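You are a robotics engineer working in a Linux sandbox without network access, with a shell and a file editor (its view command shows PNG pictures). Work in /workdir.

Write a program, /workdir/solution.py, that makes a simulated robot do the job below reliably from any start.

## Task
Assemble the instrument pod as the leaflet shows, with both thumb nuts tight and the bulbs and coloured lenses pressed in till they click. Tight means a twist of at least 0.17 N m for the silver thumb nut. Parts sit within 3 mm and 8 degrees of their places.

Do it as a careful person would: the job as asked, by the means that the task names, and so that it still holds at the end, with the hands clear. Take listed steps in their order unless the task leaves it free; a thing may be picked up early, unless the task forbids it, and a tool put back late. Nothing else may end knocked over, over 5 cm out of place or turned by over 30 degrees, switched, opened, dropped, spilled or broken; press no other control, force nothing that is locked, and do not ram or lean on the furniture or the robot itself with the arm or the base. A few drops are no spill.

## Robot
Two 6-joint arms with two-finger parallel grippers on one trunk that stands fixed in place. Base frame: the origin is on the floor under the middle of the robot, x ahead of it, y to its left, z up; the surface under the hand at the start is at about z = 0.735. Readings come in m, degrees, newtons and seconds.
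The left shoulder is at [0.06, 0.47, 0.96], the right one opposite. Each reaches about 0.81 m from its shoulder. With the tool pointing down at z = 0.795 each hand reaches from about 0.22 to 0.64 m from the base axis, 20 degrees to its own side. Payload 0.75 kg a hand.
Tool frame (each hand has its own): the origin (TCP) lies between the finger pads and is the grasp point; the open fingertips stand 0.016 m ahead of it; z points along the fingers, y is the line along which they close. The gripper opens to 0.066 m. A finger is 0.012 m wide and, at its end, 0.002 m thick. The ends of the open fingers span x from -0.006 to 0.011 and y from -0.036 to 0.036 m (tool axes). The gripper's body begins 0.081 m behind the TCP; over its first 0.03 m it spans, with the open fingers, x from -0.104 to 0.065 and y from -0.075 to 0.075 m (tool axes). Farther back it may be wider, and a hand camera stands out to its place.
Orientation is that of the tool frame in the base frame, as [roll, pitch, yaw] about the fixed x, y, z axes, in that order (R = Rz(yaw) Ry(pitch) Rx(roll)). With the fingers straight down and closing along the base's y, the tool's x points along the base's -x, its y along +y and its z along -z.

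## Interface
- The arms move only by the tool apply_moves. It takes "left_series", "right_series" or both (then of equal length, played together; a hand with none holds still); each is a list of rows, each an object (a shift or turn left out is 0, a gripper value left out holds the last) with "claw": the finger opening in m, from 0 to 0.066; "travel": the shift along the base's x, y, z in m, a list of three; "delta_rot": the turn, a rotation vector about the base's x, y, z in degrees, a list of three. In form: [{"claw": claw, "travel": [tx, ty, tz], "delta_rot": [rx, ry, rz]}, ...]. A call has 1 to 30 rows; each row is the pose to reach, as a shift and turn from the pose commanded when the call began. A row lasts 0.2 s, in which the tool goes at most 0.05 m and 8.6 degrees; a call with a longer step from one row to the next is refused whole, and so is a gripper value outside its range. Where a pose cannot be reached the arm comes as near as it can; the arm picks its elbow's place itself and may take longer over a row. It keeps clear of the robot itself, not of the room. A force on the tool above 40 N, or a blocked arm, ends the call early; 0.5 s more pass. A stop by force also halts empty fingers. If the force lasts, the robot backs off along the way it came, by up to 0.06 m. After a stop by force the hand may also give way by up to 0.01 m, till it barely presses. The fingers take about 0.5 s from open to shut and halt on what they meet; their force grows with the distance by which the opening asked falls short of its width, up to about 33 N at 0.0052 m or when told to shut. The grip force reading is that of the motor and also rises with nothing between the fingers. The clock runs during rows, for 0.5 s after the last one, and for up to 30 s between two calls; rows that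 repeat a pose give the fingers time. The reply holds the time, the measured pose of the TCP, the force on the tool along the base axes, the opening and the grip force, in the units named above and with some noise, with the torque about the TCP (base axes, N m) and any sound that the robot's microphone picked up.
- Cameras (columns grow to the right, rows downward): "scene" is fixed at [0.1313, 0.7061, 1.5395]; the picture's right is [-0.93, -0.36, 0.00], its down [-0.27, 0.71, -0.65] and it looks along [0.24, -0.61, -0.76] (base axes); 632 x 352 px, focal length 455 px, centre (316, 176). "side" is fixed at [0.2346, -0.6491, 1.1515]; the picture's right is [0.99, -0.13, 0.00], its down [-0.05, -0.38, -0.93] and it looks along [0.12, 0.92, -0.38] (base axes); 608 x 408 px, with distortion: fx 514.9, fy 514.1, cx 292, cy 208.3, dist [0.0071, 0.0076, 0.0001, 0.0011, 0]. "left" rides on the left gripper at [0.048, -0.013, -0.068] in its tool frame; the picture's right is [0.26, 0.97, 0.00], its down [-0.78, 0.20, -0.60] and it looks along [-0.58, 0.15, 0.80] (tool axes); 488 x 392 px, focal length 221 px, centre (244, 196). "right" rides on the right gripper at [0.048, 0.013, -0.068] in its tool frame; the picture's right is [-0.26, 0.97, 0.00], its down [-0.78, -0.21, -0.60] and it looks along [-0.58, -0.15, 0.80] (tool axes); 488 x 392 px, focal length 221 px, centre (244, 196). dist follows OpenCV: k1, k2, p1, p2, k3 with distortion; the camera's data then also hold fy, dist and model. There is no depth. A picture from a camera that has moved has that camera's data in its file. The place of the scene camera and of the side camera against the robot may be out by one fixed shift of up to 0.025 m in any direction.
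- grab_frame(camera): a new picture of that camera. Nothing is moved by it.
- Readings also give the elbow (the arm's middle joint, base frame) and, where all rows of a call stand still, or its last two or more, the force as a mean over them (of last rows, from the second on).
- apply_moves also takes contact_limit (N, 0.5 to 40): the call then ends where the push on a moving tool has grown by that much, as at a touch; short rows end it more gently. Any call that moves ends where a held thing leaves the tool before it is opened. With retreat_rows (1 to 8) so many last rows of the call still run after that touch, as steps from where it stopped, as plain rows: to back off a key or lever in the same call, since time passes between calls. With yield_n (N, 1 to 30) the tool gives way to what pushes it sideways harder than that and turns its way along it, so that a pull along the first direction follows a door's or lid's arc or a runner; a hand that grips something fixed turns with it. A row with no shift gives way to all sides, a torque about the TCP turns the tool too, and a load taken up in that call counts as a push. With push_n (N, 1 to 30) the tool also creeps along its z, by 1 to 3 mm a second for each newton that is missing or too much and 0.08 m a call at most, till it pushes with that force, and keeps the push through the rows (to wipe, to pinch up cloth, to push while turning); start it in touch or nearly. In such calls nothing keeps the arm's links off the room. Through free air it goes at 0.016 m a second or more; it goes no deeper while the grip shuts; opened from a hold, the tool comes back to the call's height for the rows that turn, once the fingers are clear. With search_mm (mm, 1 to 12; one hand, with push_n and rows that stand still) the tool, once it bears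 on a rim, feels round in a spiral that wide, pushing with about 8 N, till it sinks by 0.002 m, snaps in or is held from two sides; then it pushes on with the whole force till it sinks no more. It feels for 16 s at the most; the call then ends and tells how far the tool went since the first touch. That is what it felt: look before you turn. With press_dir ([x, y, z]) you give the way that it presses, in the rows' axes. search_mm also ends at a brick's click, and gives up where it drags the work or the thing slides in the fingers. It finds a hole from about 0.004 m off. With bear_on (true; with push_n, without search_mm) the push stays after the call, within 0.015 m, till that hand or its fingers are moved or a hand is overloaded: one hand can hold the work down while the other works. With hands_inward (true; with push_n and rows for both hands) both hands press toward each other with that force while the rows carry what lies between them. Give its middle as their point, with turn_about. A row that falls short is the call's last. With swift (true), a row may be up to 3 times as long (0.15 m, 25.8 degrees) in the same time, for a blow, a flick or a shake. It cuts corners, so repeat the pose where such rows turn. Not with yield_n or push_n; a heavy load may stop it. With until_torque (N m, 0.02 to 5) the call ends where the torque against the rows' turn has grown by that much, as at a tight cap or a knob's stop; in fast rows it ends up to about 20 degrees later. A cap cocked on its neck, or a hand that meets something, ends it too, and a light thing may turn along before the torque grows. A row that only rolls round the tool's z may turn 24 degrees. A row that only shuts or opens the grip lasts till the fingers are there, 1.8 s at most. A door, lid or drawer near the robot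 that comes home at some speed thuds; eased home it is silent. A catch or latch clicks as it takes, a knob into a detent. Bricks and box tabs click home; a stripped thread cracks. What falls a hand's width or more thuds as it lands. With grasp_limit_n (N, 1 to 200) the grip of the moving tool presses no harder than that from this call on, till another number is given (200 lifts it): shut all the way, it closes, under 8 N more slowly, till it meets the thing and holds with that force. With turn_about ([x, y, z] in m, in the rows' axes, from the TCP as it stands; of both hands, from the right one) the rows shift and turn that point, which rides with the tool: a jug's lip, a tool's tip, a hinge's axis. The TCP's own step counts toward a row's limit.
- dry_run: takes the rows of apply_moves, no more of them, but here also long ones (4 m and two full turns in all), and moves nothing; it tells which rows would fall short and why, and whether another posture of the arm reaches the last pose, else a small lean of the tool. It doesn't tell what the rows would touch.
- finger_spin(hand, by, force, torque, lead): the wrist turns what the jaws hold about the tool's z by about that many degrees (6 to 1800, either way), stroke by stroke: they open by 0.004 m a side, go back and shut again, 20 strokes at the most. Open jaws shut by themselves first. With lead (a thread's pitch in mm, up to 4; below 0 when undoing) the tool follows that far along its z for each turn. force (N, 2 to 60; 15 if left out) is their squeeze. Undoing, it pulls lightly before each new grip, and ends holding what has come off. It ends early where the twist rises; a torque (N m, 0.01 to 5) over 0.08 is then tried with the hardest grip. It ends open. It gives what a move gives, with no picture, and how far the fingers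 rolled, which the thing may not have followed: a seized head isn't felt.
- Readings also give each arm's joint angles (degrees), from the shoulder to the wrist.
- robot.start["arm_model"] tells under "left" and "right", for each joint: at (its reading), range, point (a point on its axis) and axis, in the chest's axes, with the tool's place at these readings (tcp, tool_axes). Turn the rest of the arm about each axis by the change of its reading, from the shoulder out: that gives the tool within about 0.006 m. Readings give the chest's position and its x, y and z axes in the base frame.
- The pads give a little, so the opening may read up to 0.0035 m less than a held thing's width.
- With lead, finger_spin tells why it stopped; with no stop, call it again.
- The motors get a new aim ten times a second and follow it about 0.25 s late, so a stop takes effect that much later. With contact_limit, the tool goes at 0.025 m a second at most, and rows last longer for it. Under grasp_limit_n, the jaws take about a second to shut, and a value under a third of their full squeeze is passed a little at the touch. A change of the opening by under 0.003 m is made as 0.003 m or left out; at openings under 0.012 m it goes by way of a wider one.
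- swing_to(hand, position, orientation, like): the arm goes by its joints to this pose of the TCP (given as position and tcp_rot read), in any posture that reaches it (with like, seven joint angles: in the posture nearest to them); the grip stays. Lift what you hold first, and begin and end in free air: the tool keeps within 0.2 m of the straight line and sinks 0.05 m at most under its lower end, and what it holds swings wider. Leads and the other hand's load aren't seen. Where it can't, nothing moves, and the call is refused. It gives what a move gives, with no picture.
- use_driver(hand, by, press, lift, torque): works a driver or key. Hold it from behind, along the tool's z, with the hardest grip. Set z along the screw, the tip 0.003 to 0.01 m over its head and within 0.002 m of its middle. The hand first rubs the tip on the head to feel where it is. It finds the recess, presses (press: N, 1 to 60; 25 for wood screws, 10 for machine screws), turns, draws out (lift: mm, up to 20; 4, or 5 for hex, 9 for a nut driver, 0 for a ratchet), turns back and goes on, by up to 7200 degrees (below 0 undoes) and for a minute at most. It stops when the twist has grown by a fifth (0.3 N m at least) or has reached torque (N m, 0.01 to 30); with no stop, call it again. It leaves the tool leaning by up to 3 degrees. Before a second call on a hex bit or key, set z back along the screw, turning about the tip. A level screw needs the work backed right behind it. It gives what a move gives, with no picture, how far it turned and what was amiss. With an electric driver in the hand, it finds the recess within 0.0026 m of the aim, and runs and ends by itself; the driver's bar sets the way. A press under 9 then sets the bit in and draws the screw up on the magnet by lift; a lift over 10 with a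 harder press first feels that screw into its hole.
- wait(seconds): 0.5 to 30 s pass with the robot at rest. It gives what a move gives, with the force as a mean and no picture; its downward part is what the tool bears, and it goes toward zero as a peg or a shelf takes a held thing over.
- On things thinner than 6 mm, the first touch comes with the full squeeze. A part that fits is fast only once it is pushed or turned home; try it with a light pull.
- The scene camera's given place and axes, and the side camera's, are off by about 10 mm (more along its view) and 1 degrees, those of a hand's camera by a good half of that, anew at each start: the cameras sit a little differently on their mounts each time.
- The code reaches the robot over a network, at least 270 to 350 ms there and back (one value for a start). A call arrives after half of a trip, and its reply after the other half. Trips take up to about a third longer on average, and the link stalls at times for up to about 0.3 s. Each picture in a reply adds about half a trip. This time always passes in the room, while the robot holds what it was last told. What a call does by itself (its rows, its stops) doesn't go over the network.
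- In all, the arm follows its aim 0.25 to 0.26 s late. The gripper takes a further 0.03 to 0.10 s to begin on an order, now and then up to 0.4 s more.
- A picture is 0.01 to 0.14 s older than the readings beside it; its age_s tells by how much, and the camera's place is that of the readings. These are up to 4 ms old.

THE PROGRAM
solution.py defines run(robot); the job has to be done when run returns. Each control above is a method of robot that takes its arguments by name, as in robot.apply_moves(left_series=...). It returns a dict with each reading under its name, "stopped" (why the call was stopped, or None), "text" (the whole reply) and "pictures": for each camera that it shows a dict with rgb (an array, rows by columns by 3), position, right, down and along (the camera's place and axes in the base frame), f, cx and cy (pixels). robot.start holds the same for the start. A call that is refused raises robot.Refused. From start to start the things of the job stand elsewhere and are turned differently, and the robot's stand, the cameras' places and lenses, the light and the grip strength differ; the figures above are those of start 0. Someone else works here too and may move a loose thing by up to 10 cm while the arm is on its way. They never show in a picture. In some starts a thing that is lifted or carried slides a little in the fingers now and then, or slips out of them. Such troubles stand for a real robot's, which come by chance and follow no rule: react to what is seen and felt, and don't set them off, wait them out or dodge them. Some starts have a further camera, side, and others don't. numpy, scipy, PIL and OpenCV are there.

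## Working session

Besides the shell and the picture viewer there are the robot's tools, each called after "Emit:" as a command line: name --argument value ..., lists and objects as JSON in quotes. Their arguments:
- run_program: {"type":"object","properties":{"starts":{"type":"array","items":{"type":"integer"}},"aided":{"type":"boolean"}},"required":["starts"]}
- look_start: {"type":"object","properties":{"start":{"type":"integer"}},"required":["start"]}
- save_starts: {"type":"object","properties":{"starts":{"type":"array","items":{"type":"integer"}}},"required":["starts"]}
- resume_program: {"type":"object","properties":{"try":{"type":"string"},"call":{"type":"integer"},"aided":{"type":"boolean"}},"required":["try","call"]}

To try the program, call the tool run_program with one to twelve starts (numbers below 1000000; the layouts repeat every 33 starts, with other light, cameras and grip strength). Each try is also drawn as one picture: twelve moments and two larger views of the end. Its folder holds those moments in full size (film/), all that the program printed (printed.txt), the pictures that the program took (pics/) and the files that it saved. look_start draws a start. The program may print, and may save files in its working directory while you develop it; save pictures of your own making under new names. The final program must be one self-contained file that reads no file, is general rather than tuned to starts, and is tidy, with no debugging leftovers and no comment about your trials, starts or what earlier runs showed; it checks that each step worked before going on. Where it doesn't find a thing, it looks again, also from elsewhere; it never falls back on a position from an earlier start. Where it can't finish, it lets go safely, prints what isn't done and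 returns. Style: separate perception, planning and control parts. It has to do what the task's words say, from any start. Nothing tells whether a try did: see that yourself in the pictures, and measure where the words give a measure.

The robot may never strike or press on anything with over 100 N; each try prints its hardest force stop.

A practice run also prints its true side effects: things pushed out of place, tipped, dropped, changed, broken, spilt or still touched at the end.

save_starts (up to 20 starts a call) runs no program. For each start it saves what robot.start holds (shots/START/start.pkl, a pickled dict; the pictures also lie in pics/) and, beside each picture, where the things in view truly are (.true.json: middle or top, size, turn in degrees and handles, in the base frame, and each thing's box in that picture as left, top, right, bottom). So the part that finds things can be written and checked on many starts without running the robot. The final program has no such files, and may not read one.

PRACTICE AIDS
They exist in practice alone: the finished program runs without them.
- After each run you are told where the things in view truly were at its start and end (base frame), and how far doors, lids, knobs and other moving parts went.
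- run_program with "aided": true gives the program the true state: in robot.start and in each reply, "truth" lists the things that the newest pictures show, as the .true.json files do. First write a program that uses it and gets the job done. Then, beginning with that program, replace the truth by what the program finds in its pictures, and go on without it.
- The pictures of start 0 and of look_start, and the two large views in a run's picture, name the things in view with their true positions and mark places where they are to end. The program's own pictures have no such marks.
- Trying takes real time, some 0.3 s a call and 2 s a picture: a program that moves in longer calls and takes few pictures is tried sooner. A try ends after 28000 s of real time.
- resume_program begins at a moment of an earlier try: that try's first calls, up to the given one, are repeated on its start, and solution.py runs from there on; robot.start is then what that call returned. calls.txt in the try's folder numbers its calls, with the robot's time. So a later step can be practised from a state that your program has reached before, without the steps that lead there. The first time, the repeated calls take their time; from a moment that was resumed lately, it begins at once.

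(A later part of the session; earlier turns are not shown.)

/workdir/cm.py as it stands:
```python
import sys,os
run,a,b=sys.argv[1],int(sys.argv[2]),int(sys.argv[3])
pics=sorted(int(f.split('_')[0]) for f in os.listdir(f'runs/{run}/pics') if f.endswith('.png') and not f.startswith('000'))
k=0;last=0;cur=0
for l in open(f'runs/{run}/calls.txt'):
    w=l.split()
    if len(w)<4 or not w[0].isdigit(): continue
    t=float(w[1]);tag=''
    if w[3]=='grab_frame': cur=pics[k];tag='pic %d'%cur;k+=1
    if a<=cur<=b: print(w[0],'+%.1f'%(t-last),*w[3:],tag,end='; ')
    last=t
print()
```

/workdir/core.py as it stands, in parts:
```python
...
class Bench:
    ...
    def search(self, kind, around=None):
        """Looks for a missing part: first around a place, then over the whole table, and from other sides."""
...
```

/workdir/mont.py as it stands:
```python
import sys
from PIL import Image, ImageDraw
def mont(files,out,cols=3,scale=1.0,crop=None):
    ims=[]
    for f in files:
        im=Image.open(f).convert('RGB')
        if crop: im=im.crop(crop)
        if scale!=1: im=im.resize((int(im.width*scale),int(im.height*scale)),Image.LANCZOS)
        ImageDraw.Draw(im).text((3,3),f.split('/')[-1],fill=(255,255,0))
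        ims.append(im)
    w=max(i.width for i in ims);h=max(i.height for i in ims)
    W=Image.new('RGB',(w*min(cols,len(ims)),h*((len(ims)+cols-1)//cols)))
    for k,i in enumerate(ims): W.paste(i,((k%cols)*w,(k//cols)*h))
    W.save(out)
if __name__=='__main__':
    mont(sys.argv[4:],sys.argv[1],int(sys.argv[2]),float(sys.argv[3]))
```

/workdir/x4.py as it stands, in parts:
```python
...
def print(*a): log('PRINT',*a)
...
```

View /workdir/runs/031_start186/film.png

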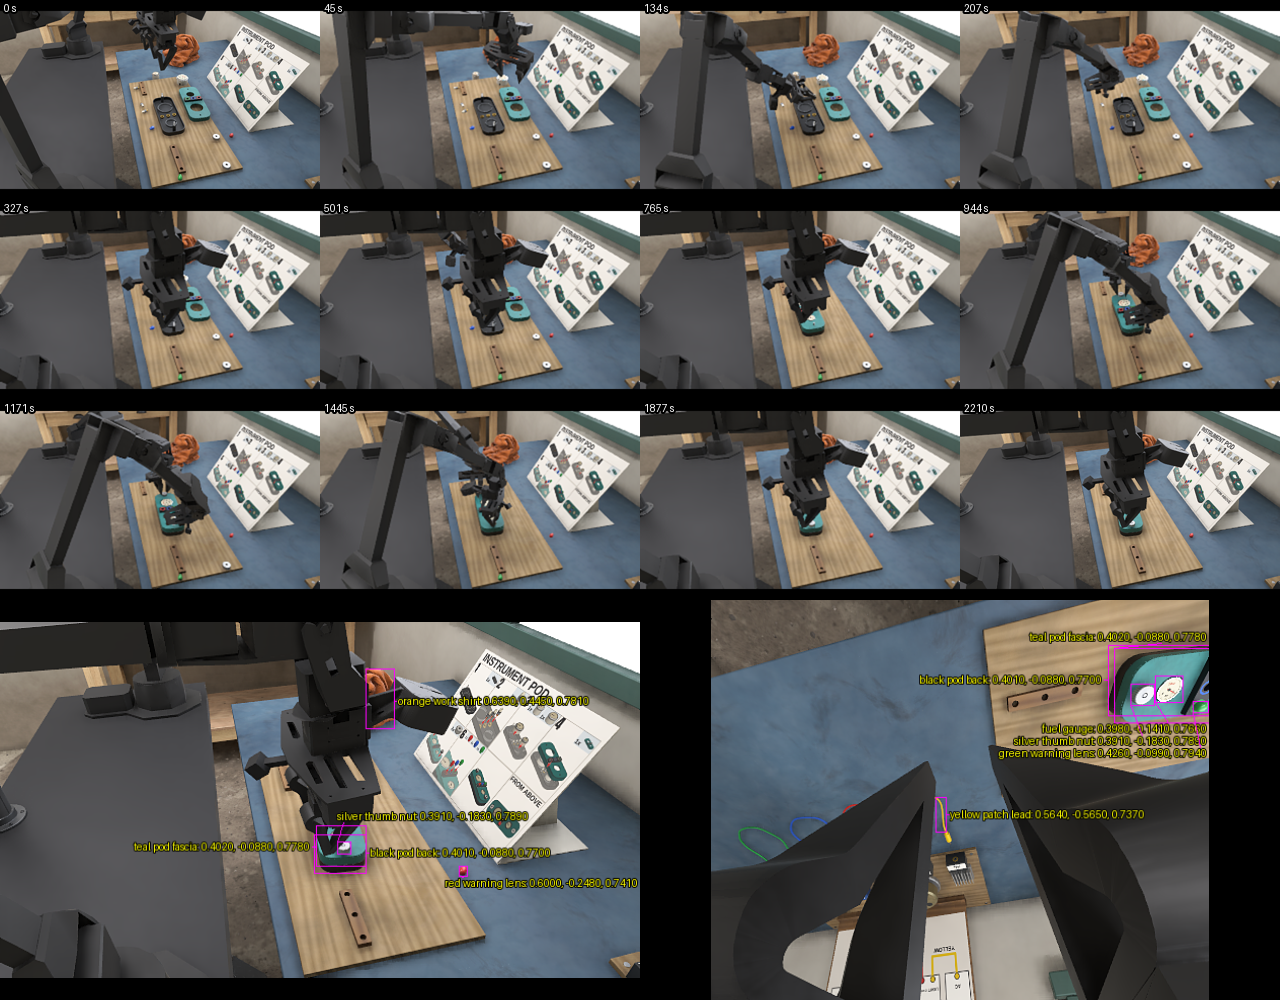

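```bash
cd /workdir && python3 cm.py 031_start186 375 460 | cut -c1-3000; P=runs/031_start186/pics; python3 mont.py v/a.png 4 0.8 $P/375_left.png $P/379_right.png $P/385_right.png $P/392_right.png $P/394_right.png $P/402_right.png $P/408_right.png $P/414_right.png $P/420_right.png $P/427_right.png $P/429_right.png $P/432_right.png $P/434_right.png $P/436_right.png $P/439_right.png $P/445_right.png
```

```text
330 +0.4 grab_frame pic 375; 331 +3.8 swing_to ; 332 +2.6 swing_to ; 333 +0.3 grab_frame pic 379; 334 +2.0 swing_to ; 335 +0.4 grab_frame pic 381; 336 +3.5 apply_moves ; 337 +1.9 swing_to ; 338 +1.9 apply_moves ; 339 +0.3 grab_frame pic 385; 340 +2.8 apply_moves ; 341 +1.7 apply_moves ; 342 +1.6 apply_moves ; 343 +2.1 apply_moves ; 344 +1.5 apply_moves ; 345 +2.8 apply_moves ; 346 +0.3 grab_frame pic 392; 347 +1.8 swing_to ; 348 +0.4 grab_frame pic 394; 349 +2.8 apply_moves ; 350 +2.2 apply_moves ; 351 +1.3 apply_moves ; 352 +2.5 apply_moves ; 353 +1.9 swing_to ; 354 +1.8 swing_to ; 355 +0.3 grab_frame pic 402; 356 +2.2 swing_to ; 357 +0.3 grab_frame pic 404; 358 +1.7 apply_moves ; 359 +1.7 swing_to ; 360 +1.9 swing_to ; 361 +0.3 grab_frame pic 408; 362 +1.5 swing_to ; 363 +2.2 swing_to ; 364 +2.1 swing_to ; 365 +1.3 swing_to ; 366 +1.8 apply_moves ; 367 +0.3 grab_frame pic 414; 368 +2.8 apply_moves ; 369 +2.3 apply_moves ; 370 +1.6 apply_moves ; 371 +2.7 apply_moves ; 372 +0.3 grab_frame pic 420; 373 +1.5 swing_to ; 374 +2.2 swing_to ; 375 +2.3 swing_to ; 376 +1.1 apply_moves ; 377 +1.4 apply_moves ; 378 +1.8 swing_to ; 379 +0.3 grab_frame pic 427; 380 +2.2 swing_to ; 381 +0.3 grab_frame pic 429; 382 +2.2 swing_to ; 383 +2.0 swing_to ; 384 +0.3 grab_frame pic 432; 385 +2.7 swing_to ; 386 +0.3 grab_frame pic 434; 387 +2.2 swing_to ; 388 +0.4 grab_frame pic 436; 389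 +1.8 apply_moves ; 390 +1.7 swing_to ; 391 +0.4 grab_frame pic 439; 392 +1.4 swing_to ; 393 +1.7 swing_to ; 394 +1.3 swing_to ; 395 +1.6 apply_moves ; 396 +0.4 grab_frame pic 445; 397 +2.8 apply_moves ; 398 +1.7 apply_moves ; 399 +2.4 apply_moves ; 400 +1.5 apply_moves ; 401 +2.7 apply_moves ; 402 +0.3 grab_frame pic 451; 403 +1.4 swing_to ; 404 +1.7 swing_to ; 405 +1.3 swing_to ; 406 +0.3 grab_frame pic 455; 407 +2.3 apply_moves ; 408 +0.3 grab_frame pic 457; 409 +2.0 apply_moves ; 410 +1.6 apply_moves ; 411 +2.3 apply_moves ; 412 +2.1 apply_moves ; 413 +2.1 apply_moves ; 414 +2.1 apply_moves ; 415 +1.5 apply_moves ; 416 +1.2 apply_moves ; 417 +1.2 apply_moves ; 418 +1.3 apply_moves ; 419 +2.0 apply_moves ; 420 +2.2 swing_to ; 421 +2.2 swing_to ; 
```

View /workdir/v/a.png

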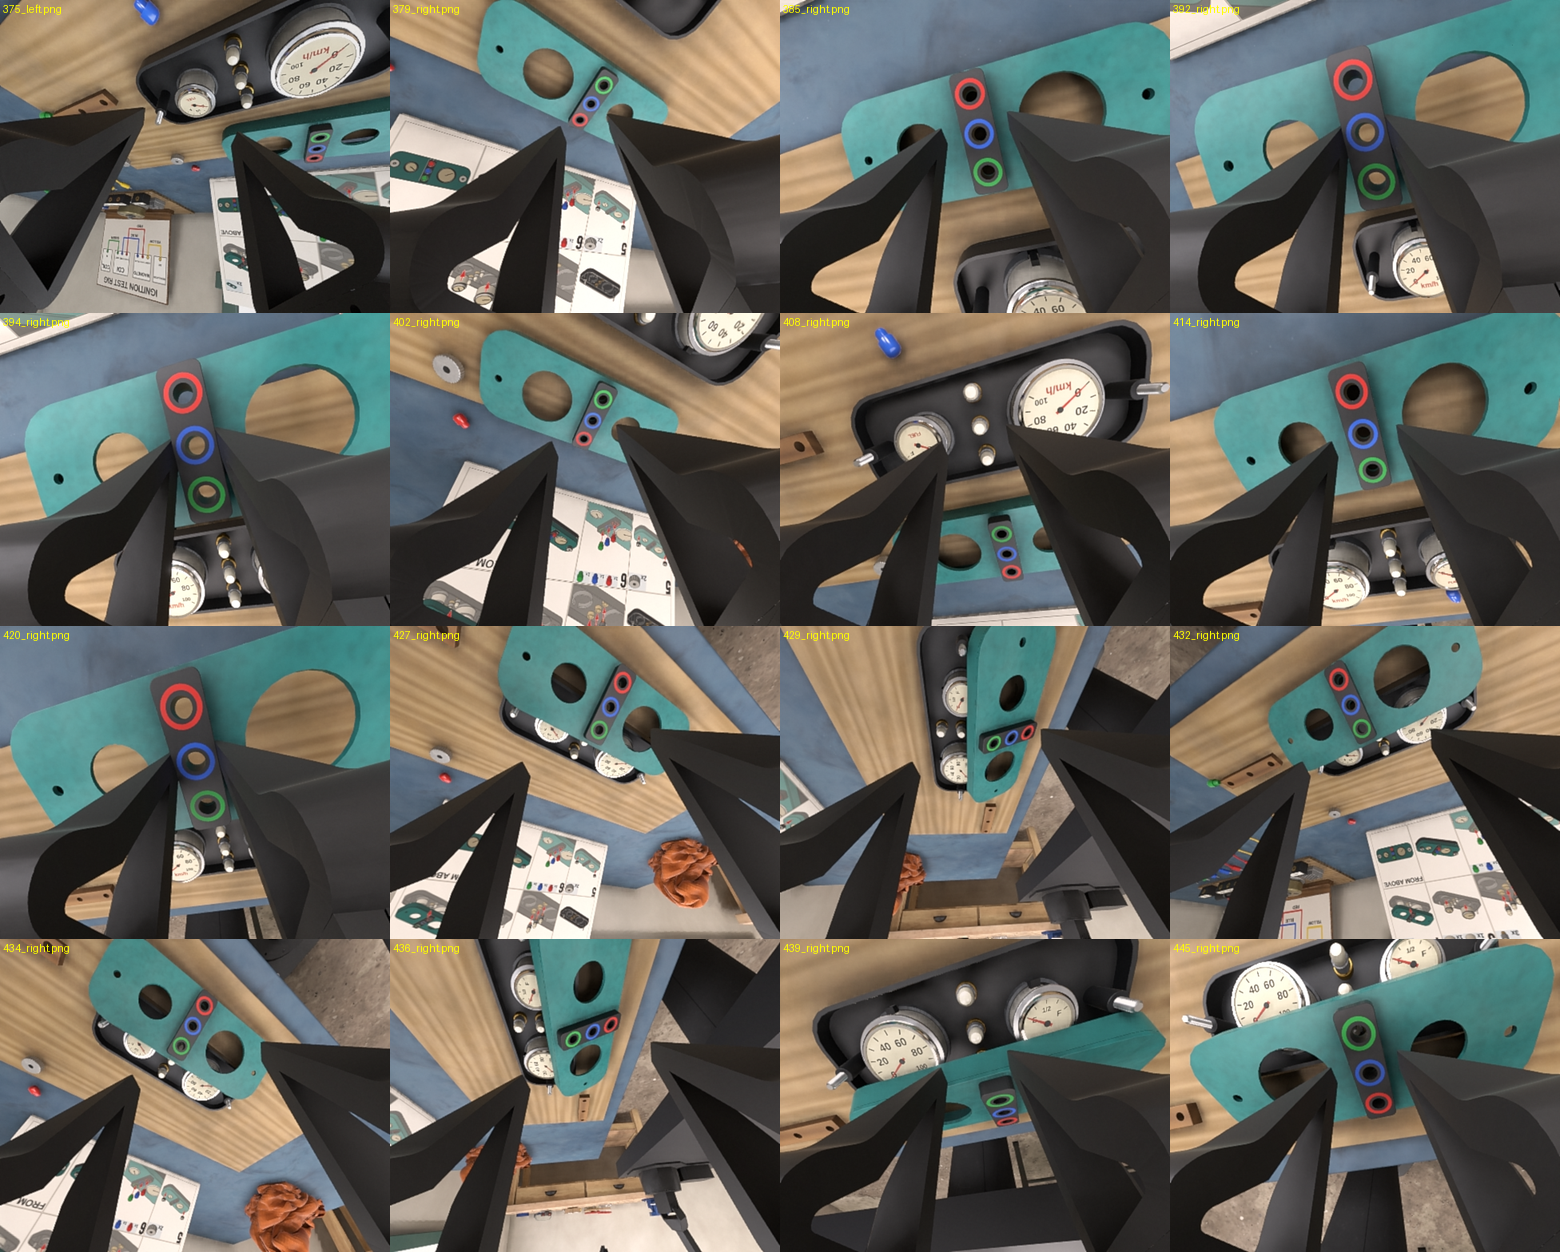

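```bash
cd /workdir
cat x4.py; cat devkit.py | head -70; ls runs | grep -E "^02[0-9]|^03" | cut -d_ -f1 | uniq -c | tr '\n' ' '; grep -h "held" runs/021_start57/log.txt | head -8
```

```text
def wrap_(owner,name,before=None,after=None):
    f=getattr(owner,name) if not isinstance(owner,dict) else owner[name]
    def g(*a,**k):
        if before: before(*a,**k)
        try: r=f(*a,**k)
        except Failed as e:
            if name in('plan','inspect','enter','fit','tighten'): log('  FAILED in',name,e)
            raise
        if after: after(r,*a,**k)
        return r
    if isinstance(owner,dict): owner[name]=g
    else: setattr(owner,name,g)
G=globals();ST={}
def fmt(x,n=1): return '['+' '.join('%.*f'%(n,v) for v in np.ravel(x))+']'
def tell(name):
    spy=ST['spy']
    if not any('board' in t['name'] for t in spy.things.values()) or not spy.find('pod back'): return
    pod=spy.find('pod back')[0];W=inv(level([*pod[0][:2],0],pod[1]+90*DEG))
    log('  truth',*['%s %s t%s y%.0f;'%(t['name'].split()[-1],fmt(carry(W,p)/MM,0),t['tilt'],wrap(y+yaw_of(W)+90*DEG)/DEG) for p,y,t in spy.find(name.split()[-1] if 'lens' not in name and 'gauge' not in name else name.split()[0],True) if np.linalg.norm(carry(W,p)[:2]*[2,1])<.14 and kind_of(t['name'])],'pod',fmt(pod[0][:2]/MM,0),'%.0f'%(pod[1]/DEG+90))
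def tilts(tr,K): return '%.0f/%.0f'%tuple(np.arccos(np.clip(-T[2,2],-1,1))/DEG*np.sign(-T[2,0]+1e-6) for T in(tr.start@tr.grip.approach,tr.goal@tr.grip.tool))+(' MAKESHIFT %.1f w%.0f skew%.0f'%(tr.grip.taking,tr.grip.width/MM,np.linalg.norm(gap(tr.grip.tool,tr.grip.approach)[3:])/DEG) if tr.grip.taking else '')+' roll%.0f'%(np.arcsin((tr.start@tr.grip.approach)[2,1])/DEG)
wrap_(G,'calibrate',after=lambda r,arm,s:(log('calibrated',arm.hand,len(r),fmt(np.linalg.norm(arm.calibration.errors(arm.calibration.x),axis=1),0),'stand %.0f'%(arm.calibration.stand_front/MM)),ST.setdefault('survey',[]).extend(pack(v,h=arm.hand) for v in r)))
wrap_(Scene,'take_stock',after=lambda r,s,*a:log('stock',*['%s%s t%.0f'%(p.kind.name[:5],fmt(p.middle/MM,0),np.arccos(np.clip(p.pose[2,2],-1,1))/DEG) for p in s.loose()]))
_fs=fit_shape
def fit_shape(views,edges_for,pose,*a):
    f=_fs(views,edges_for,pose,*a);ST['fit']=(f,edges_for,pose,views);return f
def pod_seen(r,s,views,*a):
    f,ef,p,_=ST['fit'];mark(ef(views[-1],f.pose,2).points);log('  pod %.2f/%d'%(f.share,f.good),fmt(gap(p,f.pose)/U6))
wrap_(Scene,'fit_pod',after=pod_seen)
def dials_seen(r,s,view):
    f,ef,p,_=ST['fit'];log('  dials',r,'%.2f/%d'%(f.share,f.good),fmt(gap(p,f.pose)/U6))
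wrap_(Scene,'dials_in_place',after=dials_seen)
_refine=refine
def refine(views,kind,pose,steady):
    s=_refine(views,kind,pose,steady);ST.setdefault('ref',[]).append(s)
    if sys._getframe(1).f_code.co_name=='sits': mark(kind.edges(views[-1],s.pose,2).points);log('  sits score %.2f'%s.score,fmt(untwist(s.pose@inv(pose),carry(pose,kind.middle))/U6))
    return s
_kf=Kind.fit
def kf(kind,views,pose,*a):
    f=_kf(kind,views,pose,*a);by=sys._getframe(1).f_code.co_name
    if by in('see_close','tighten') and len(views)==1: mark(kind.edges(views[-1],f.pose,2).points);log('  %s share %.2f'%(by,f.share),fmt(untwist(f.pose@inv(pose),carry(pose,kind.middle))/U6))
    return f
Kind.fit=kf
wrap_(Assembly,'sits',after=lambda r,job,v,part:(log('  sits',r),tell(part.kind.name)))
def inspected(r,b,arm,part):
    for k,v in enumerate(r): mark(part.kind.edges(v,part.pose,2).points,k-len(r))
    log('  inspect',part.kind.name,arm.hand,fmt(part.middle/MM,0),*['%.2f/t%.0f%s'%(s.score,np.arccos(np.clip(s.pose[2,2],-1,1))/DEG,'' if s.steady else 'u') for s in sorted(ST['ref'],key=lambda s:-s.score)[:5]],'views',len(r))
wrap_(Bench,'inspect',before=lambda *a:ST.update(ref=[]),after=inspected)
def held_seen(f,view,mount,held,grasped,opening):
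    w=View(view.rgb,view.focal,view.centre,mount);mark(carry(view.pose@inv(mount),held.kind.edges(w,f.pose,2,finger_solids(opening)).points))
    log('  held %.2f/%d'%(f.share,f.good),fmt(untwist(f.pose@inv(held.pose),held.middle)/U6),'open %.1f'%(opening/MM))
wrap_(G,'see_held',after=held_seen)
wrap_(Bench,'pick',before=lambda b,p,tr,v:log('PICK',p.kind.name,b.arms[tr.hand].hand,'final' if tr.final else 'relay',tilts(tr,p.kind),'cost %.1f open %.0f/%.0f'%(tr.cost,tr.opening/MM,tr.release/MM)))
wrap_(Arm,'pinch',after=lambda r,arm:log('  pinch %.1f %.0f'%(arm.opening/MM,arm.link.reply[arm.hand+'_grip_force'])))
wrap_(G,'see_close',after=lambda r,vs,v,p,f:r is not None and log('  close',fmt(untwist(r@inv(p.pose),p.middle)/U6)))
wrap_(Bench,'plan');wrap_(Assembly,'enter');wrap_(Assembly,'fit',before=lambda b,s:log('SEAT',s.kind.name,s.place))
wrap_(Arm,'settle',after=lambda r,arm,goal,*a,**k:log('  settle',fmt(gap(goal,arm.pose)/U6)))
wrap_(Arm,'push',after=lambda r,arm,pose,a,b:log('  push %.0f'%b,fmt(gap(pose,arm.pose)/U6),fmt(arm.link.reply[arm.hand+'_ft_force'],0)))
wrap_(Assembly,'descend',after=lambda r,b,arm,*a:(log('  height %.1f'%r),arm.look(),tell(arm.held.kind.name)))
wrap_(Bench,'lose',before=lambda b,p:log('LOSE',p.kind.name,fmt(p.middle/MM,0)))
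wrap_(G,'plan_teamwork',after=lambda t,*a:log('TEAM',t.hand,t.lean,t.half,fmt(carry(t.brace,FINGERTIPS)/MM,0)));wrap_(Assembly,'tighten');wrap_(Assembly,'thumb',before=lambda *a:log('THUMB'))
def print(*a): log('PRINT',*a)
#X6
KINDS={k.name:k for k in STOCK}
def checkpoint(job,n):
    return dict(n=n,call=len(CALLS),reply={k:v for k,v in job.link.reply.items() if k!='pictures'},arms=[(a.calibration.x,a.calibration.rough_base,a.calibration.nominal_mount,a.white_balance,a.aim,a.parked,a.calibration.stand_front) for a in job.arms],pod=job.scene.pod,parts=[(p.kind.name,p.pose,p.steady,p.seat) for p in job.scene.parts])
def restore(spy,ck):
    job=Assembly.__new__(Assembly);job.link=Link(spy);job.link.reply=ck['reply'];job.scene=Scene();job.scene.pod=job.scene.pod_as_seen=ck['pod'];job.arms=[];job.misses=[[],[]]
    job.scene.parts=[Part(KINDS[n],*r) for n,*r in ck['parts']];CALLS.extend([('',{},{})]*ck['call'])
    for h,(x,rb,nm,wb,aim,parked,sf) in zip(SIDE,ck['arms']):
        a=Arm.__new__(Arm);a.link,a.hand,a.calibration,a.white_balance,a.held,a.parked=job.link,h,Calibration(h,nm,rb),wb,None,parked;job.link.aims[h]=aim;a.calibration.stand_front=sf;a.calibration.x=x;a.grasp=None;job.arms.append(a)
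    return job
def run(robot):
    spy=ST['spy']=Spy(robot);CK=[]
    if RESUME: ck=[c for c in pickle.load(open('/workdir/runs/%s/V.pkl'%RESUME[0],'rb'))['CK'] if c['n']==RESUME[1]][0];job=restore(spy,ck)
    else: job=Assembly(spy)
    def save(): dump(CK=CK,survey=ST.get('survey'),things=[(t['name'],p,y,t) for p,y,t in spy.find('')] if spy.things and not RESUME else [],cal=[(a.calibration.x,a.calibration.rough_base,a.calibration.nominal_mount) for a in job.arms],scene=(job.scene.pod,[(p.kind.name,p.pose,p.steady,p.seat) for p in job.scene.parts]))
    try:
        if not RESUME: job.survey()
        for n,seat in enumerate(SEATS):
            if n in SKIPS.get(START,SKIP) or (RESUME and n<ck['n']): continue
            CK.append(checkpoint(job,n));log('CK',n);job.misses=[[],[]];ST['n']=n
            try:
                part=persist(TRIES,lambda _: job.fit(seat))
                if seat.kind is NUT: job.tighten(part)
                save()
            except Failed as e:
                log('GAVE UP',n,e)
                if n==5: break
            except Exception:
                log('EXC',traceback.format_exc()[-900:]);job.withdraw()
                if n==5: break
        for arm in job.arms: arm.park()
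    except Exception: log(traceback.format_exc()[-900:])
    log('END cpu %.0f wall %.0f mem %d'%(time.process_time(),time.time()-T0,__import__('resource').getrusage(0).ru_maxrss/1e3),'fitted',len(job.scene.fitted()));save()
T0=time.time();STRIP=();THUMB=();import os;START=int(os.getcwd().split('start')[-1]);RESUME=None;SKIP=();SKIPS={};TRIES=4
import pickle,time,traceback,re,sys
np.set_printoptions(precision=2,suppress=True,linewidth=190)
U6=np.repeat([MM,DEG],3)
L=open('log.txt','w');CALLS=[];VIEWS=[];FITS=[];NOW=[0.]
_print=print
def log(*a): _print('[%d %.0fs]'%(len(CALLS),NOW[0]),*a,file=L,flush=True)
def extra(r): return [l for l in r['text'].split('\n') if l and not re.match(r'(t:|left_|right_|chest|\w+ joints allow)',l)]
class Spy:
    "wraps the robot: remembers the truth and logs the calls"
    def __init__(s,robot):
        s.robot=robot;s.start=robot.start;s.Refused=robot.Refused;s.things={};s.last=[];s.note(robot.start)
    def note(s,r):
        for t in r.get('truth') or []:
            key=[k for k,o in s.things.items() if o['name']==t['name'] and (('bulb' not in t['name'] and 'nut' not in t['name']) or np.linalg.norm(np.subtract(o['centre'],t['centre']))<.008)]
            s.things[key[0] if key else len(s.things)]=t
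        s.last=r.get('truth') or s.last
    def __getattr__(s,k):
        def f(**kw):
            try: r=getattr(s.robot,k)(**kw)
            except s.Refused as e: log('REFUSED',k,e);raise
            s.note(r);CALLS.append((k,kw,{a:b for a,b in r.items() if a not in('pictures',)}));NOW[0]=r.get('t',NOW[0])
            if k!='grab_frame':
                x=[l for l in extra(r) if not re.match(r'(Done|Moved|stops so far|The arm (went|swung))',l)]
                if x or r['stopped']: log('   >',k,r['stopped'],' | '.join(x)[:300])
            return r
        return f
    def world(s):
        b=[t for t in s.things.values() if 'board' in t['name']][0]
        return inv(level([*b['centre'][:2],.745],(b['yaw']+90)*DEG)@shift([-.02,0,0]))
    def find(s,name,last=False):
        W=s.world();return [(carry(W,t['centre']),t.get('yaw',0)*DEG+yaw_of(W),t) for t in (s.last if last else s.things.values()) if name in t['name']]
def pack(v,**kw): return dict(rgb=cv2.imencode('.jpg',np.clip(v.rgb*.8,0,255).astype(np.uint8),[cv2.IMWRITE_JPEG_QUALITY,98,cv2.IMWRITE_JPEG_SAMPLING_FACTOR,cv2.IMWRITE_JPEG_SAMPLING_FACTOR_444])[1],pose=v.pose.copy(),hidden=None if v.hidden is None else np.packbits(v.hidden),**kw)
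_look=Arm.look
def look(arm):
    v=_look(arm);VIEWS.append(pack(v,h=arm.hand,q=arm.q,tool=arm.pose,opening=arm.opening,call=len(CALLS),by=sys._getframe(1).f_code.co_name+'<'+sys._getframe(2).f_code.co_name,held=arm.held and (arm.held.kind.name,arm.held.pose),marks=[],truth=CALLS[-1][2].get('truth')));return v
Arm.look=look
def mark(points,n=-1): VIEWS[n]['marks'].append(points)
def dump(**kw): pickle.dump(dict(V=VIEWS,calls=CALLS,**kw),open('V.pkl','wb'))
def kind_of(n): return BULB if 'bulb' in n else NUT if 'nut' in n else FASCIA if 'fascia' in n else GAUGES[0] if 'speed' in n else GAUGES[1] if 'fuel' in n else LENSES[n.split()[0]] if 'lens' in n else None
     12 020      12 021       9 022      12 023      12 024       1 025      12 026      12 028      10 029       9 030      12 031 [78 146s]   held 0.78/52 [0.4 0.2 -0.0 0.1 -0.1 0.1] open 10.9
[80 148s]   held 0.81/54 [-0.1 -0.0 -0.0 0.0 -0.1 0.1] open 10.9
[103 190s]   held 0.70/42 [-0.4 -0.2 -0.0 -0.1 -0.0 0.1] open 10.9
[106 195s]   held 0.77/46 [0.1 0.1 -0.0 0.1 -0.1 -0.1] open 10.9
[108 198s]   held 0.71/42 [0.0 0.1 0.0 0.1 -0.0 -0.2] open 10.9
[143 261s]   held 0.90/57 [0.3 0.1 0.1 0.3 -0.1 -0.3] open 10.9
[145 264s]   held 0.89/56 [0.0 0.0 -0.0 0.2 -0.1 -0.3] open 10.9
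[168 303s]   held 0.59/36 [-0.3 -0.2 -0.1 0.1 -0.0 -0.1] open 10.9
```

```bash
cd /workdir && cat > m35.py <<'E'
import glob,re,numpy as np,collections
rows=[]
for f in sorted(glob.glob('runs/02[0-3]_*/log.txt')+glob.glob('runs/029_*/log.txt')):
    kind=None;k=0;miss=0
    for l in open(f):
        m=re.search(r'PICK (\w+ ?\w*) (left|right) (\w+) (\S+)( MAKESHIFT)?',l)
        if m: kind=m[1];k=0;miss=0;mk=bool(m[5]);fin=m[3]
        if 'height' in l and kind: miss+=1
        m=re.search(r'\[(\d+) \d+s\]\s+held ([\d.]+)/(\d+) \[(.*)\] open',l)
        if m and kind:
            d=np.array(m[4].split(),float);rows.append((f[5:-8],int(m[1]),kind,k,miss,float(m[2]),d,mk,fin));k+=1
print(len(rows))
for r in rows:
    if abs(r[6][3:]).max()>2.5 and r[2]!='fascia' and 'gauge' not in r[2] and r[2]!='speedometer': print(*r)
for K in('bulb','lens','nut'):
    s=[r[5] for r in rows if K in r[2] and r[4]==0 and not r[7]];print(K,len(s),np.percentile(s,[1,5,25,50,75]))
# entries
c=collections.Counter()
for f in sorted(glob.glob('runs/02[13]_*/log.txt')):
    kind=None;hs=[]
    for l in list(open(f))+['PICK x left']:
        m=re.search(r'PICK (\w+ ?\w*) (left|right)',l)
        if m:
            if hs and ('bulb' in kind or 'lens' in kind):
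                c[kind.split()[-1],len(hs)]+=1
                if len(hs)>1: print(f[5:-8],kind,hs)
            kind=m[1];hs=[]
        m=re.search(r'height (\S+)',l)
        if m: hs.append(float(m[1]))
print(c)
E
python3 m35.py
```

```text
1549
020_start0 551 red lens 0 0 0.82 [-0.6 -1.  -0.8 -8.6  3.3 11.9] True relay
020_start11 81 bulb 0 0 0.82 [ 1.8  0.4  1.5 -3.2  7.9 -2.4] False final
021_start33 815 red lens 0 0 0.88 [-1.5  0.3 -1.5  4.7  0.8 -4.9] True relay
021_start34 95 bulb 0 0 0.76 [ 0.4  0.2  0.3 -1.2  7.7 -0.9] False final
021_start34 161 bulb 0 0 0.69 [-0.1  0.2 -0.  -3.1  7.4 -1.4] False final
021_start56 152 bulb 0 0 0.86 [ 3.  -0.7  0.3  2.9 -5.3  2.9] True relay
021_start57 210 bulb 0 0 0.83 [  0.6  -0.6   0.3   8.3  -3.2 -12.3] True relay
021_start61 82 bulb 0 0 0.88 [-1.2  0.2 -0.3  1.5 -4.3  3.3] True relay
021_start63 953 red lens 1 0 0.73 [ 0.6 -1.  -0.3 -9.7  0.8 -7.3] True relay
022_start41 114 blue lens 0 0 0.89 [ 0.1 -0.2 -0.1 -1.9  8.8  0.6] True relay
023_start79 98 bulb 0 0 0.74 [ 0.6  0.2  0.  -3.   8.5 -2.6] False final
023_start91 1391 red lens 2 0 0.89 [-0.4  0.1 -0.2  0.1 -5.6  0.2] False final
029_start222 75 bulb 0 0 0.76 [ -0.   -0.6  -0.3   8.4  -3.7 -13.5] True relay
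029_start228 80 red lens 1 0 0.77 [  0.5  -1.1  -0.  -11.1   0.9 -10.8] True relay
029_start231 83 red lens 1 0 0.78 [ -0.    1.2   0.3   9.2   4.9 -12.9] True relay
029_start261 126 blue lens 0 0 0.79 [-0.2 -0.4 -0.5 -0.1 10.5  3.5] False relay
029_start264 76 red lens 0 0 0.79 [  0.3  -0.7  -0.3  -9.3   1.9 -11.7] True relay
bulb 339 [0.4638 0.55   0.69   0.76   0.81  ]
lens 427 [0.56 0.6  0.74 0.83 0.91]
nut 266 [0.4965 0.55   0.63   0.7    0.7575]
021_start41 red lens [7.3, 1.8]
021_start61 green lens [7.5, 2.2]
021_start61 red lens [6.2, 6.6, 2.4]
021_start63 bulb [5.4, 6.2, 6.1, 1.8]
021_start63 bulb [5.5, 3.5]
021_start63 green lens [8.7, 7.8, 7.5, 1.4]
021_start63 blue lens [6.5, 6.6, 7.8, 7.8, 4.2]
021_start64 green lens [7.9, 2.4]
023_start67 blue lens [7.7, 2.2]
023_start67 red lens [6.8, 3.0]
023_start69 blue lens [8.9, 6.9, 9.1, 2.7]
023_start71 red lens [9.3, 9.2, 9.3, 3.7]
023_start77 blue lens [8.8, 8.3, 9.2, 6.4, 8.9, 8.5, 9.1, 9.2, 8.8, 8.9]
023_start77 blue lens [9.2, 7.9, 9.0, 8.8, 3.1]
023_start79 blue lens [8.0, 2.2]
023_start91 blue lens [8.2, 5.9, 3.2]
023_start98 green lens [6.4, 1.7]
Counter({('bulb', 1): 69, ('lens', 1): 52, ('lens', 2): 7, ('lens', 4): 3, ('lens', 3): 2, ('lens', 5): 2, ('bulb', 4): 1, ('bulb', 2): 1, ('lens', 10): 1})
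```

```bash
cd /workdir && for a in "020_start11 81" "021_start34 95" "021_start34 161" "023_start79 98" "023_start91 1391"; do set -- $a; echo == $a; grep -B8 -A24 -m1 "^\[$2 .*held" runs/$1/log.txt | grep -E "PICK|inspect|held|height|truth|snap|close" | cut -c1-170; done; echo; grep -A70 -m1 "PICK blue lens.*final" runs/023_start77/log.txt | grep -E "PICK|held|height|truth" | cut -c1-200 | head -24
```

```text
== 020_start11 81
[67 116s]   inspect bulb left [-81 74 6] 0.70/t90 0.69/t90 0.68/t86u 0.68/t89u 0.67/t91u views 3
[68 119s] PICK bulb left final 45/-45 roll-0 cost 0.9 open 24/24
[81 140s]   held 0.82/50 [1.8 0.4 1.5 -3.2 7.9 -2.4] open 10.9
[85 146s]   held 0.76/45 [0.4 -0.2 -0.3 -0.0 -0.0 0.1] open 10.9
[87 150s]   held 0.77/46 [0.1 0.0 -0.1 -0.0 -0.0 0.1] open 10.9
[92 159s]   height 3.5
[93 159s]   truth bulb [26 -7 22] t9 y-59; pod [-2 -1] -1
[100 170s]    > apply_moves None heard: snap
[108 183s]   truth bulb [25 -8 18] t0 y-60; pod [-4 -2] 0
== 021_start34 95
[73 136s]   held 0.77/73 [-0.4 -0.2 -0.2 0.0 0.0 0.1] open 10.9
[75 138s]   held 0.81/77 [-0.0 0.0 -0.0 0.0 0.0 0.1] open 10.9
[83 153s]   inspect bulb left [21 260 6] 0.86/t90 0.86/t90 0.45/t0 0.40/t90 0.39/t90 views 2
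[84 156s] PICK bulb left final 45/-45 roll-0 cost 1.7 open 24/24
[95 174s]   held 0.76/52 [0.4 0.2 0.3 -1.2 7.7 -0.9] open 10.9
[99 180s]   held 0.65/45 [0.2 -0.1 0.0 -0.0 0.0 -0.0] open 10.9
[101 183s]   held 0.56/37 [0.0 -0.1 0.2 0.1 0.0 -0.2] open 10.9
[105 191s]   height 1.5
[106 191s]   truth bulb [26 -8 21] t5 y-105; pod [-2 0] 0
[112 201s]    > apply_moves None heard: snap
[120 213s]   truth bulb [25 -7 18] t0 y-105; pod [-3 0] 0
[124 220s]   inspect bulb left [-141 89 -4] 0.80/t90 0.80/t90 0.35/t180 0.32/t90 views 2
== 021_start34 161
[133 239s]   held 0.93/88 [0.4 -0.1 0.2 0.0 -0.1 -0.0] open 10.9
[139 249s]   held 0.91/86 [-0.1 0.0 0.1 0.2 -0.0 0.0] open 10.9
[148 265s]   inspect bulb left [21 261 6] 0.87/t90 0.87/t90 0.42/t90 0.42/t90 0.32/t0 views 2
[149 267s] PICK bulb left final 45/-45 roll-0 cost 1.4 open 24/24
[161 287s]   held 0.69/46 [-0.1 0.2 -0.0 -3.1 7.4 -1.4] open 10.9
[167 296s]   held 0.84/57 [0.2 0.2 -0.1 -0.0 -0.1 0.0] open 10.9
[169 299s]   held 0.85/58 [-0.1 0.0 0.0 0.0 -0.0 -0.0] open 10.9
[174 309s]   height 3.3
[175 309s]   truth bulb [-1 -8 22] t8 y61; bulb [25 -7 18] t0 y-106; pod [-2 1] 1
[180 317s]    > apply_moves None heard: snap
[189 331s]   truth bulb [-0 -8 18] t0 y60; bulb [25 -8 18] t0 y-106; pod [-4 2] 1
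[193 339s]   inspect bulb left [-157 197 -4] 0.81/t90 0.81/t90 0.33/t90 0.25/t180 0.23/t0 views 2
[194 346s] PICK bulb left relay 15/0 MAKESHIFT 0.8 w27 skew0 roll-0 cost 4.0 open 39/39
== 023_start79 98
[75 135s]   held 0.73/74 [0.0 0.6 -0.1 0.1 -0.0 -0.3] open 25.5
[78 140s]   held 0.74/73 [-0.1 0.0 0.3 -0.1 0.0 -0.0] open 25.5
[87 155s]   inspect bulb left [101 260 6] 0.83/t90 0.83/t90 0.52/t90 0.32/t90 views 2
[88 158s] PICK bulb left final 45/-45 roll-0 cost 1.2 open 24/24
[98 174s]   held 0.74/51 [0.6 0.2 0.0 -3.0 8.5 -2.6] open 10.8
[103 181s]   held 0.73/51 [-0.1 0.1 0.1 -0.0 -0.0 0.0] open 10.8
[105 184s]   held 0.70/48 [0.0 -0.0 0.0 -0.0 -0.0 0.0] open 10.8
[110 194s]   height 1.7
[111 194s]   truth bulb [25 -8 21] t6 y-15; pod [-1 1] 0
[116 201s]    > apply_moves None heard: snap
[124 214s]   truth bulb [25 -7 18] t0 y-15; pod [-2 1] 0
[128 219s]   inspect bulb left [-121 137 6] 0.83/t90 0.83/t90 0.73/t90u 0.72/t91u 0.72/t91u views 2
== 023_start91 1391
[1375 2271s]   inspect red lens left [160 -163 6] 0.95/t90 0.95/t90 0.84/t86u 0.82/t84u 0.72/t180 views 2
[1376 2273s] PICK red lens left final 37/-52 roll0 cost 1.9 open 25/25
[1385 2287s]   held 0.95/40 [0.2 -0.2 -0.2 -0.0 -0.0 -0.0] open 11.4
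[1389 2293s]   held 0.76/32 [0.3 0.0 0.1 0.0 -0.0 0.0] open 11.4
[1391 2295s]   held 0.89/41 [-0.4 0.1 -0.2 0.1 -5.6 0.2] open 11.4
[1397 2307s]   height 3.6
[1398 2307s]   truth lens [-25 -9 52] t4 y-30; pod [-8 -2] -6
[1403 2315s]    > apply_moves None heard: snap
[1411 2327s]   truth lens [-25 -8 49] t0 y-30; pod [-8 -3] -6

[1063 1791s] PICK blue lens left final 38/-52 roll0 cost 0.9 open 25/25
[1073 1807s]   held 0.90/37 [0.4 -0.2 0.4 -0.0 0.0 -0.0] open 11.3
[1077 1813s]   held 0.81/35 [0.2 -0.1 -0.0 -0.0 -0.0 -0.0] open 11.3
[1079 1815s]   held 0.75/33 [0.1 -0.0 -0.2 -0.0 -0.1 -0.0] open 11.3
[1082 1822s]   height 8.8
[1083 1822s]   truth lens [1 -8 56] t6 y-46; pod [-8 3] -7
[1085 1824s]   held 0.70/31 [-0.0 0.0 -0.0 -0.0 -0.0 -0.0] open 11.2
[1090 1833s]   height 8.3
[1091 1833s]   truth lens [1 -7 56] t5 y-46; pod [-7 2] -7
[1093 1835s]   held 0.80/36 [0.1 -0.1 0.1 -0.0 -0.0 -0.0] open 11.3
[1098 1845s]   height 9.2
[1099 1845s]   truth lens [3 -9 56] t5 y-45; pod [-6 2] -7
[1101 1847s]   held 0.80/35 [0.0 0.1 0.2 0.0 0.0 0.0] open 11.3
[1106 1857s]   height 6.4
[1107 1857s]   truth lens [-2 -8 53] t5 y-45; pod [-5 1] -7
[1109 1859s]   held 0.80/35 [-0.0 -0.1 -0.1 0.0 -0.0 0.0] open 11.3
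[1114 1869s]   height 8.9
[1115 1869s]   truth lens [2 -7 56] t6 y-46; pod [-5 1] -7
[1117 1871s]   held 0.75/33 [0.1 0.2 0.2 -0.0 0.0 -0.0] open 11.3
[1122 1880s]   height 8.5
[1123 1880s]   truth lens [1 -9 56] t5 y-47; pod [-5 -0] -6
[1125 1883s]   held 0.75/33 [-0.1 -0.1 -0.1 0.0 -0.0 0.0] open 11.3
[1130 1892s]   height 9.1
[1131 1892s]   truth lens [3 -7 56] t5 y-46; pod [-4 -0] -6
```

```bash
cd /workdir && cat src/c_shapes.py | sed -n 1,106p; grep -n "def mosaic" -A22 src/*.py | cut -d- -f3- | head -40; cat ed.py
```

```text
# ======================================================================================
# Perception: shapes (mm). The world frame lies on top of the parts board, under the pod's usual
# place: x runs across the board toward the leaflet, y along it toward the speedometer's ring.
# ======================================================================================

TABLE_Z = -10 * MM
BOARD = (20, 0, 144.5, 300)
RACKS = ((-65, 225, 4.2), (-25, -220, 4.8))
RACK_HALF = (10.8, 56)
RACK_MIX = np.array([-0.4, 1.2, 0])
SOCKETS = ((25, -8), (0, -8), (-25, -8))
STUDS = ((0, 95), (0, -95))
GAUGE_RINGS = ((45, 28.3, 30.7), (-53, 19.3, 21.7))
FASCIA_HOLES = ((45, 26.6), (-53, 17.6))
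POD_OUTLINE = (0, 0, 43, 112, 27)
POD_FLOOR = 4
POD_RIM = 17.3
FASCIA_SEAT = 18.6
SOCKET_TOP = 10.4
STUD_TOP = 50
FASCIA_TOP = 18.4
COVER = FASCIA_SEAT + FASCIA_TOP
BAR = (0, -8, 38.8, 10.8)
BAR_TOP = 28.5
COLLARS = {"green": (25, GREEN), "blue": (0, BLUE), "red": (-25, RED)}

FINGER_HULL = np.array([(x, y, z) for z, y, xs in (
    (16, 0, (-1.3, 8.4)), (16, 1.8, (-1.3, 8.4)), (-24, 3.9, (-15.5, 22.7)), (-24, 19.2, (-10, 17)),
    (-48, 6, (-25, 32)), (-48, 29, (-16, 22)), (-68, 8, (-13, 20)), (-68, 32, (-13, 20))) for x in xs])


def box_corners(x, y, z):
    return np.array(list(itertools.product(x, y, z))) * MM


def faces(corners):
    return np.unique(ConvexHull(corners).equations.round(5), axis=0).astype(np.float32)


def board_edges():
    outline = rounded_box(*BOARD, 4, 14)
    parts = [flat_edges(outline, 0, WARM, -1), flat_edges(outline, TABLE_Z / MM, WARM, 1)]
    for x, y, hole in RACKS:
        parts += [flat_edges(circle(x, y + dy, hole, 10), 10, -LIGHT) for dy in (-45, 0, 45)]
        rack = rounded_box(x, y, *RACK_HALF, 1, 7)
        parts += [flat_edges(rack, 10, -RACK_MIX, -1), flat_edges(rack, 0, -RACK_MIX, 1)]
    return joined(parts)


def pod_edges():
    outline, on_wood = rounded_box(*POD_OUTLINE, 6), np.array([-0.8, -0.4, 0.4])
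    parts = [flat_edges(outline, POD_RIM, on_wood, -1), flat_edges(outline, 0, on_wood, 1),
             flat_edges(rounded_box(0, 0, 40, 109, 24, 6), POD_RIM, -LIGHT)]
    for y, inner, outer in GAUGE_RINGS:
        parts += [flat_edges(circle(0, y, outer, 28, 20, 340), 11.7, LIGHT),
                  flat_edges(circle(0, y, inner, 28, 20, 340), 11.7, -LIGHT)]
    for x, y in SOCKETS:
        parts += [flat_edges(circle(x, y, 7.25, 16), SOCKET_TOP, LIGHT),
                  flat_edges(circle(x, y, 4.7, 10), SOCKET_TOP, -LIGHT, 1)]
    return joined(parts)


def fascia_edges():
    bar = rounded_box(*BAR, 3.4, 6)
    parts = [flat_edges(rounded_box(*POD_OUTLINE, 6), FASCIA_TOP, GREEN, -1),
             flat_edges(rounded_box(*POD_OUTLINE, 6), 1.2, GREEN, 1),
             flat_edges(bar, BAR_TOP, -GREEN, -1), flat_edges(bar, FASCIA_TOP, -GREEN, 1)]
    parts += [flat_edges(circle(0, y, r, 28), FASCIA_TOP, -GREEN) for y, r in FASCIA_HOLES]
    parts += [flat_edges(circle(x, y, 3.4, 8), FASCIA_TOP, -LIGHT) for x, y in STUDS]
    for x, mix in COLLARS.values():
        parts += [flat_edges(circle(x, BAR[1], 9.3, 16), BAR_TOP, mix),
                  flat_edges(circle(x, BAR[1], 6.8, 12), BAR_TOP, -mix)]
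    return joined(parts)


def finger_edges(opening):
    """The outlines of both fingertips in the tool frame, as the hand's camera sees them when wide open."""
    parts = []
    for side in (1, -1):
        for a, b, normal, n in (((8.7, 2.46, 14.4), (16.54, 19.18, -24), X, 20),
                                ((7.5, 0, 15.6), (-0.5, 0, 15.6), Z, 8),
                                ((-1.78, 0.1, 14.4), (-15.51, 3.89, -24), -X, 14)):
            a, b = ((np.array(p) + opening / MM / 2 * Y) * (1, side, 1) for p in (a, b))
            parts.append(line_edges(a, b, normal, -LIGHT, n))
    return joined(parts)


def finger_corners(opening):
    """The corners (m) of each finger in the tool frame."""
    return [(FINGER_HULL * MM + opening / 2 * Y) * (1, side, 1) for side in (1, -1)]


def silhouette(view, solids, grow=0):
    """Mask of convex solids, each given by its corners."""
    mask = np.zeros(view.rgb.shape[:2], np.uint8)
    for corners in solids:
        uv = np.clip(view.project(corners), -2e4, 2e4)
        cv2.fillConvexPoly(mask, cv2.convexHull(np.round(uv).astype(np.int32)), 1)
    return cv2.dilate(mask, np.ones((2 * grow + 1,) * 2, np.uint8)) > 0


BOARD_EDGES = board_edges()
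POD_EDGES = pod_edges()
FASCIA_EDGES = fascia_edges()
src/d_calibration.py:31:def mosaic(views, grid, z, feature):
    """A feature of the colours, averaged over the pictures on the plane at height z."""
    total = weight = 0
    for view in views:
        rgb, sharpness = top_view(view, grid, z)
        total, weight = total + feature(rgb) * sharpness[..., None], weight + sharpness
    return (total / (weight[..., None] + 1e-6)).astype(np.float32)


def box_distance(points, x, y, half_x, half_y, corner=0):
    """Signed distance (mm) of points (m) from a level rectangle with round corners (mm)."""
    d = abs(points[..., :2] / MM - (x, y)) - (half_x - corner, half_y - corner)
    return np.linalg.norm(np.maximum(d, 0), axis=-1) + np.minimum(d.max(-1), 0) - corner


def floor_height(points):
    return np.where(box_distance(points, *BOARD) < 0, 0, TABLE_Z)


def best_placement(image, grid, pattern, radius, yaws):
    """The level pose at which a pattern (a function of points in its own frame) matches a top view best."""
    n = int(radius / grid.step)
    span = (-n * grid.step, (n + 0.5) * grid.step)
def sub(f,a,b):
    import glob
    f=glob.glob('/workdir/src/%s_*.py'%f)[0] if len(f)==1 else f
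    s=open(f).read();assert s.count(a)==1,(f,a[:60],s.count(a));open(f,'w').write(s.replace(a,b))
def between(f,a,z,b):
    "replaces from a up to (not including) z"
    import glob
    f=glob.glob('/workdir/src/%s_*.py'%f)[0] if len(f)==1 else f
    s=open(f).read();assert s.count(a)==1,(f,a[:60],s.count(a));i=s.index(a);j=s.index(z,i+len(a)) if z else len(s);open(f,'w').write(s[:i]+b+s[j:])
```

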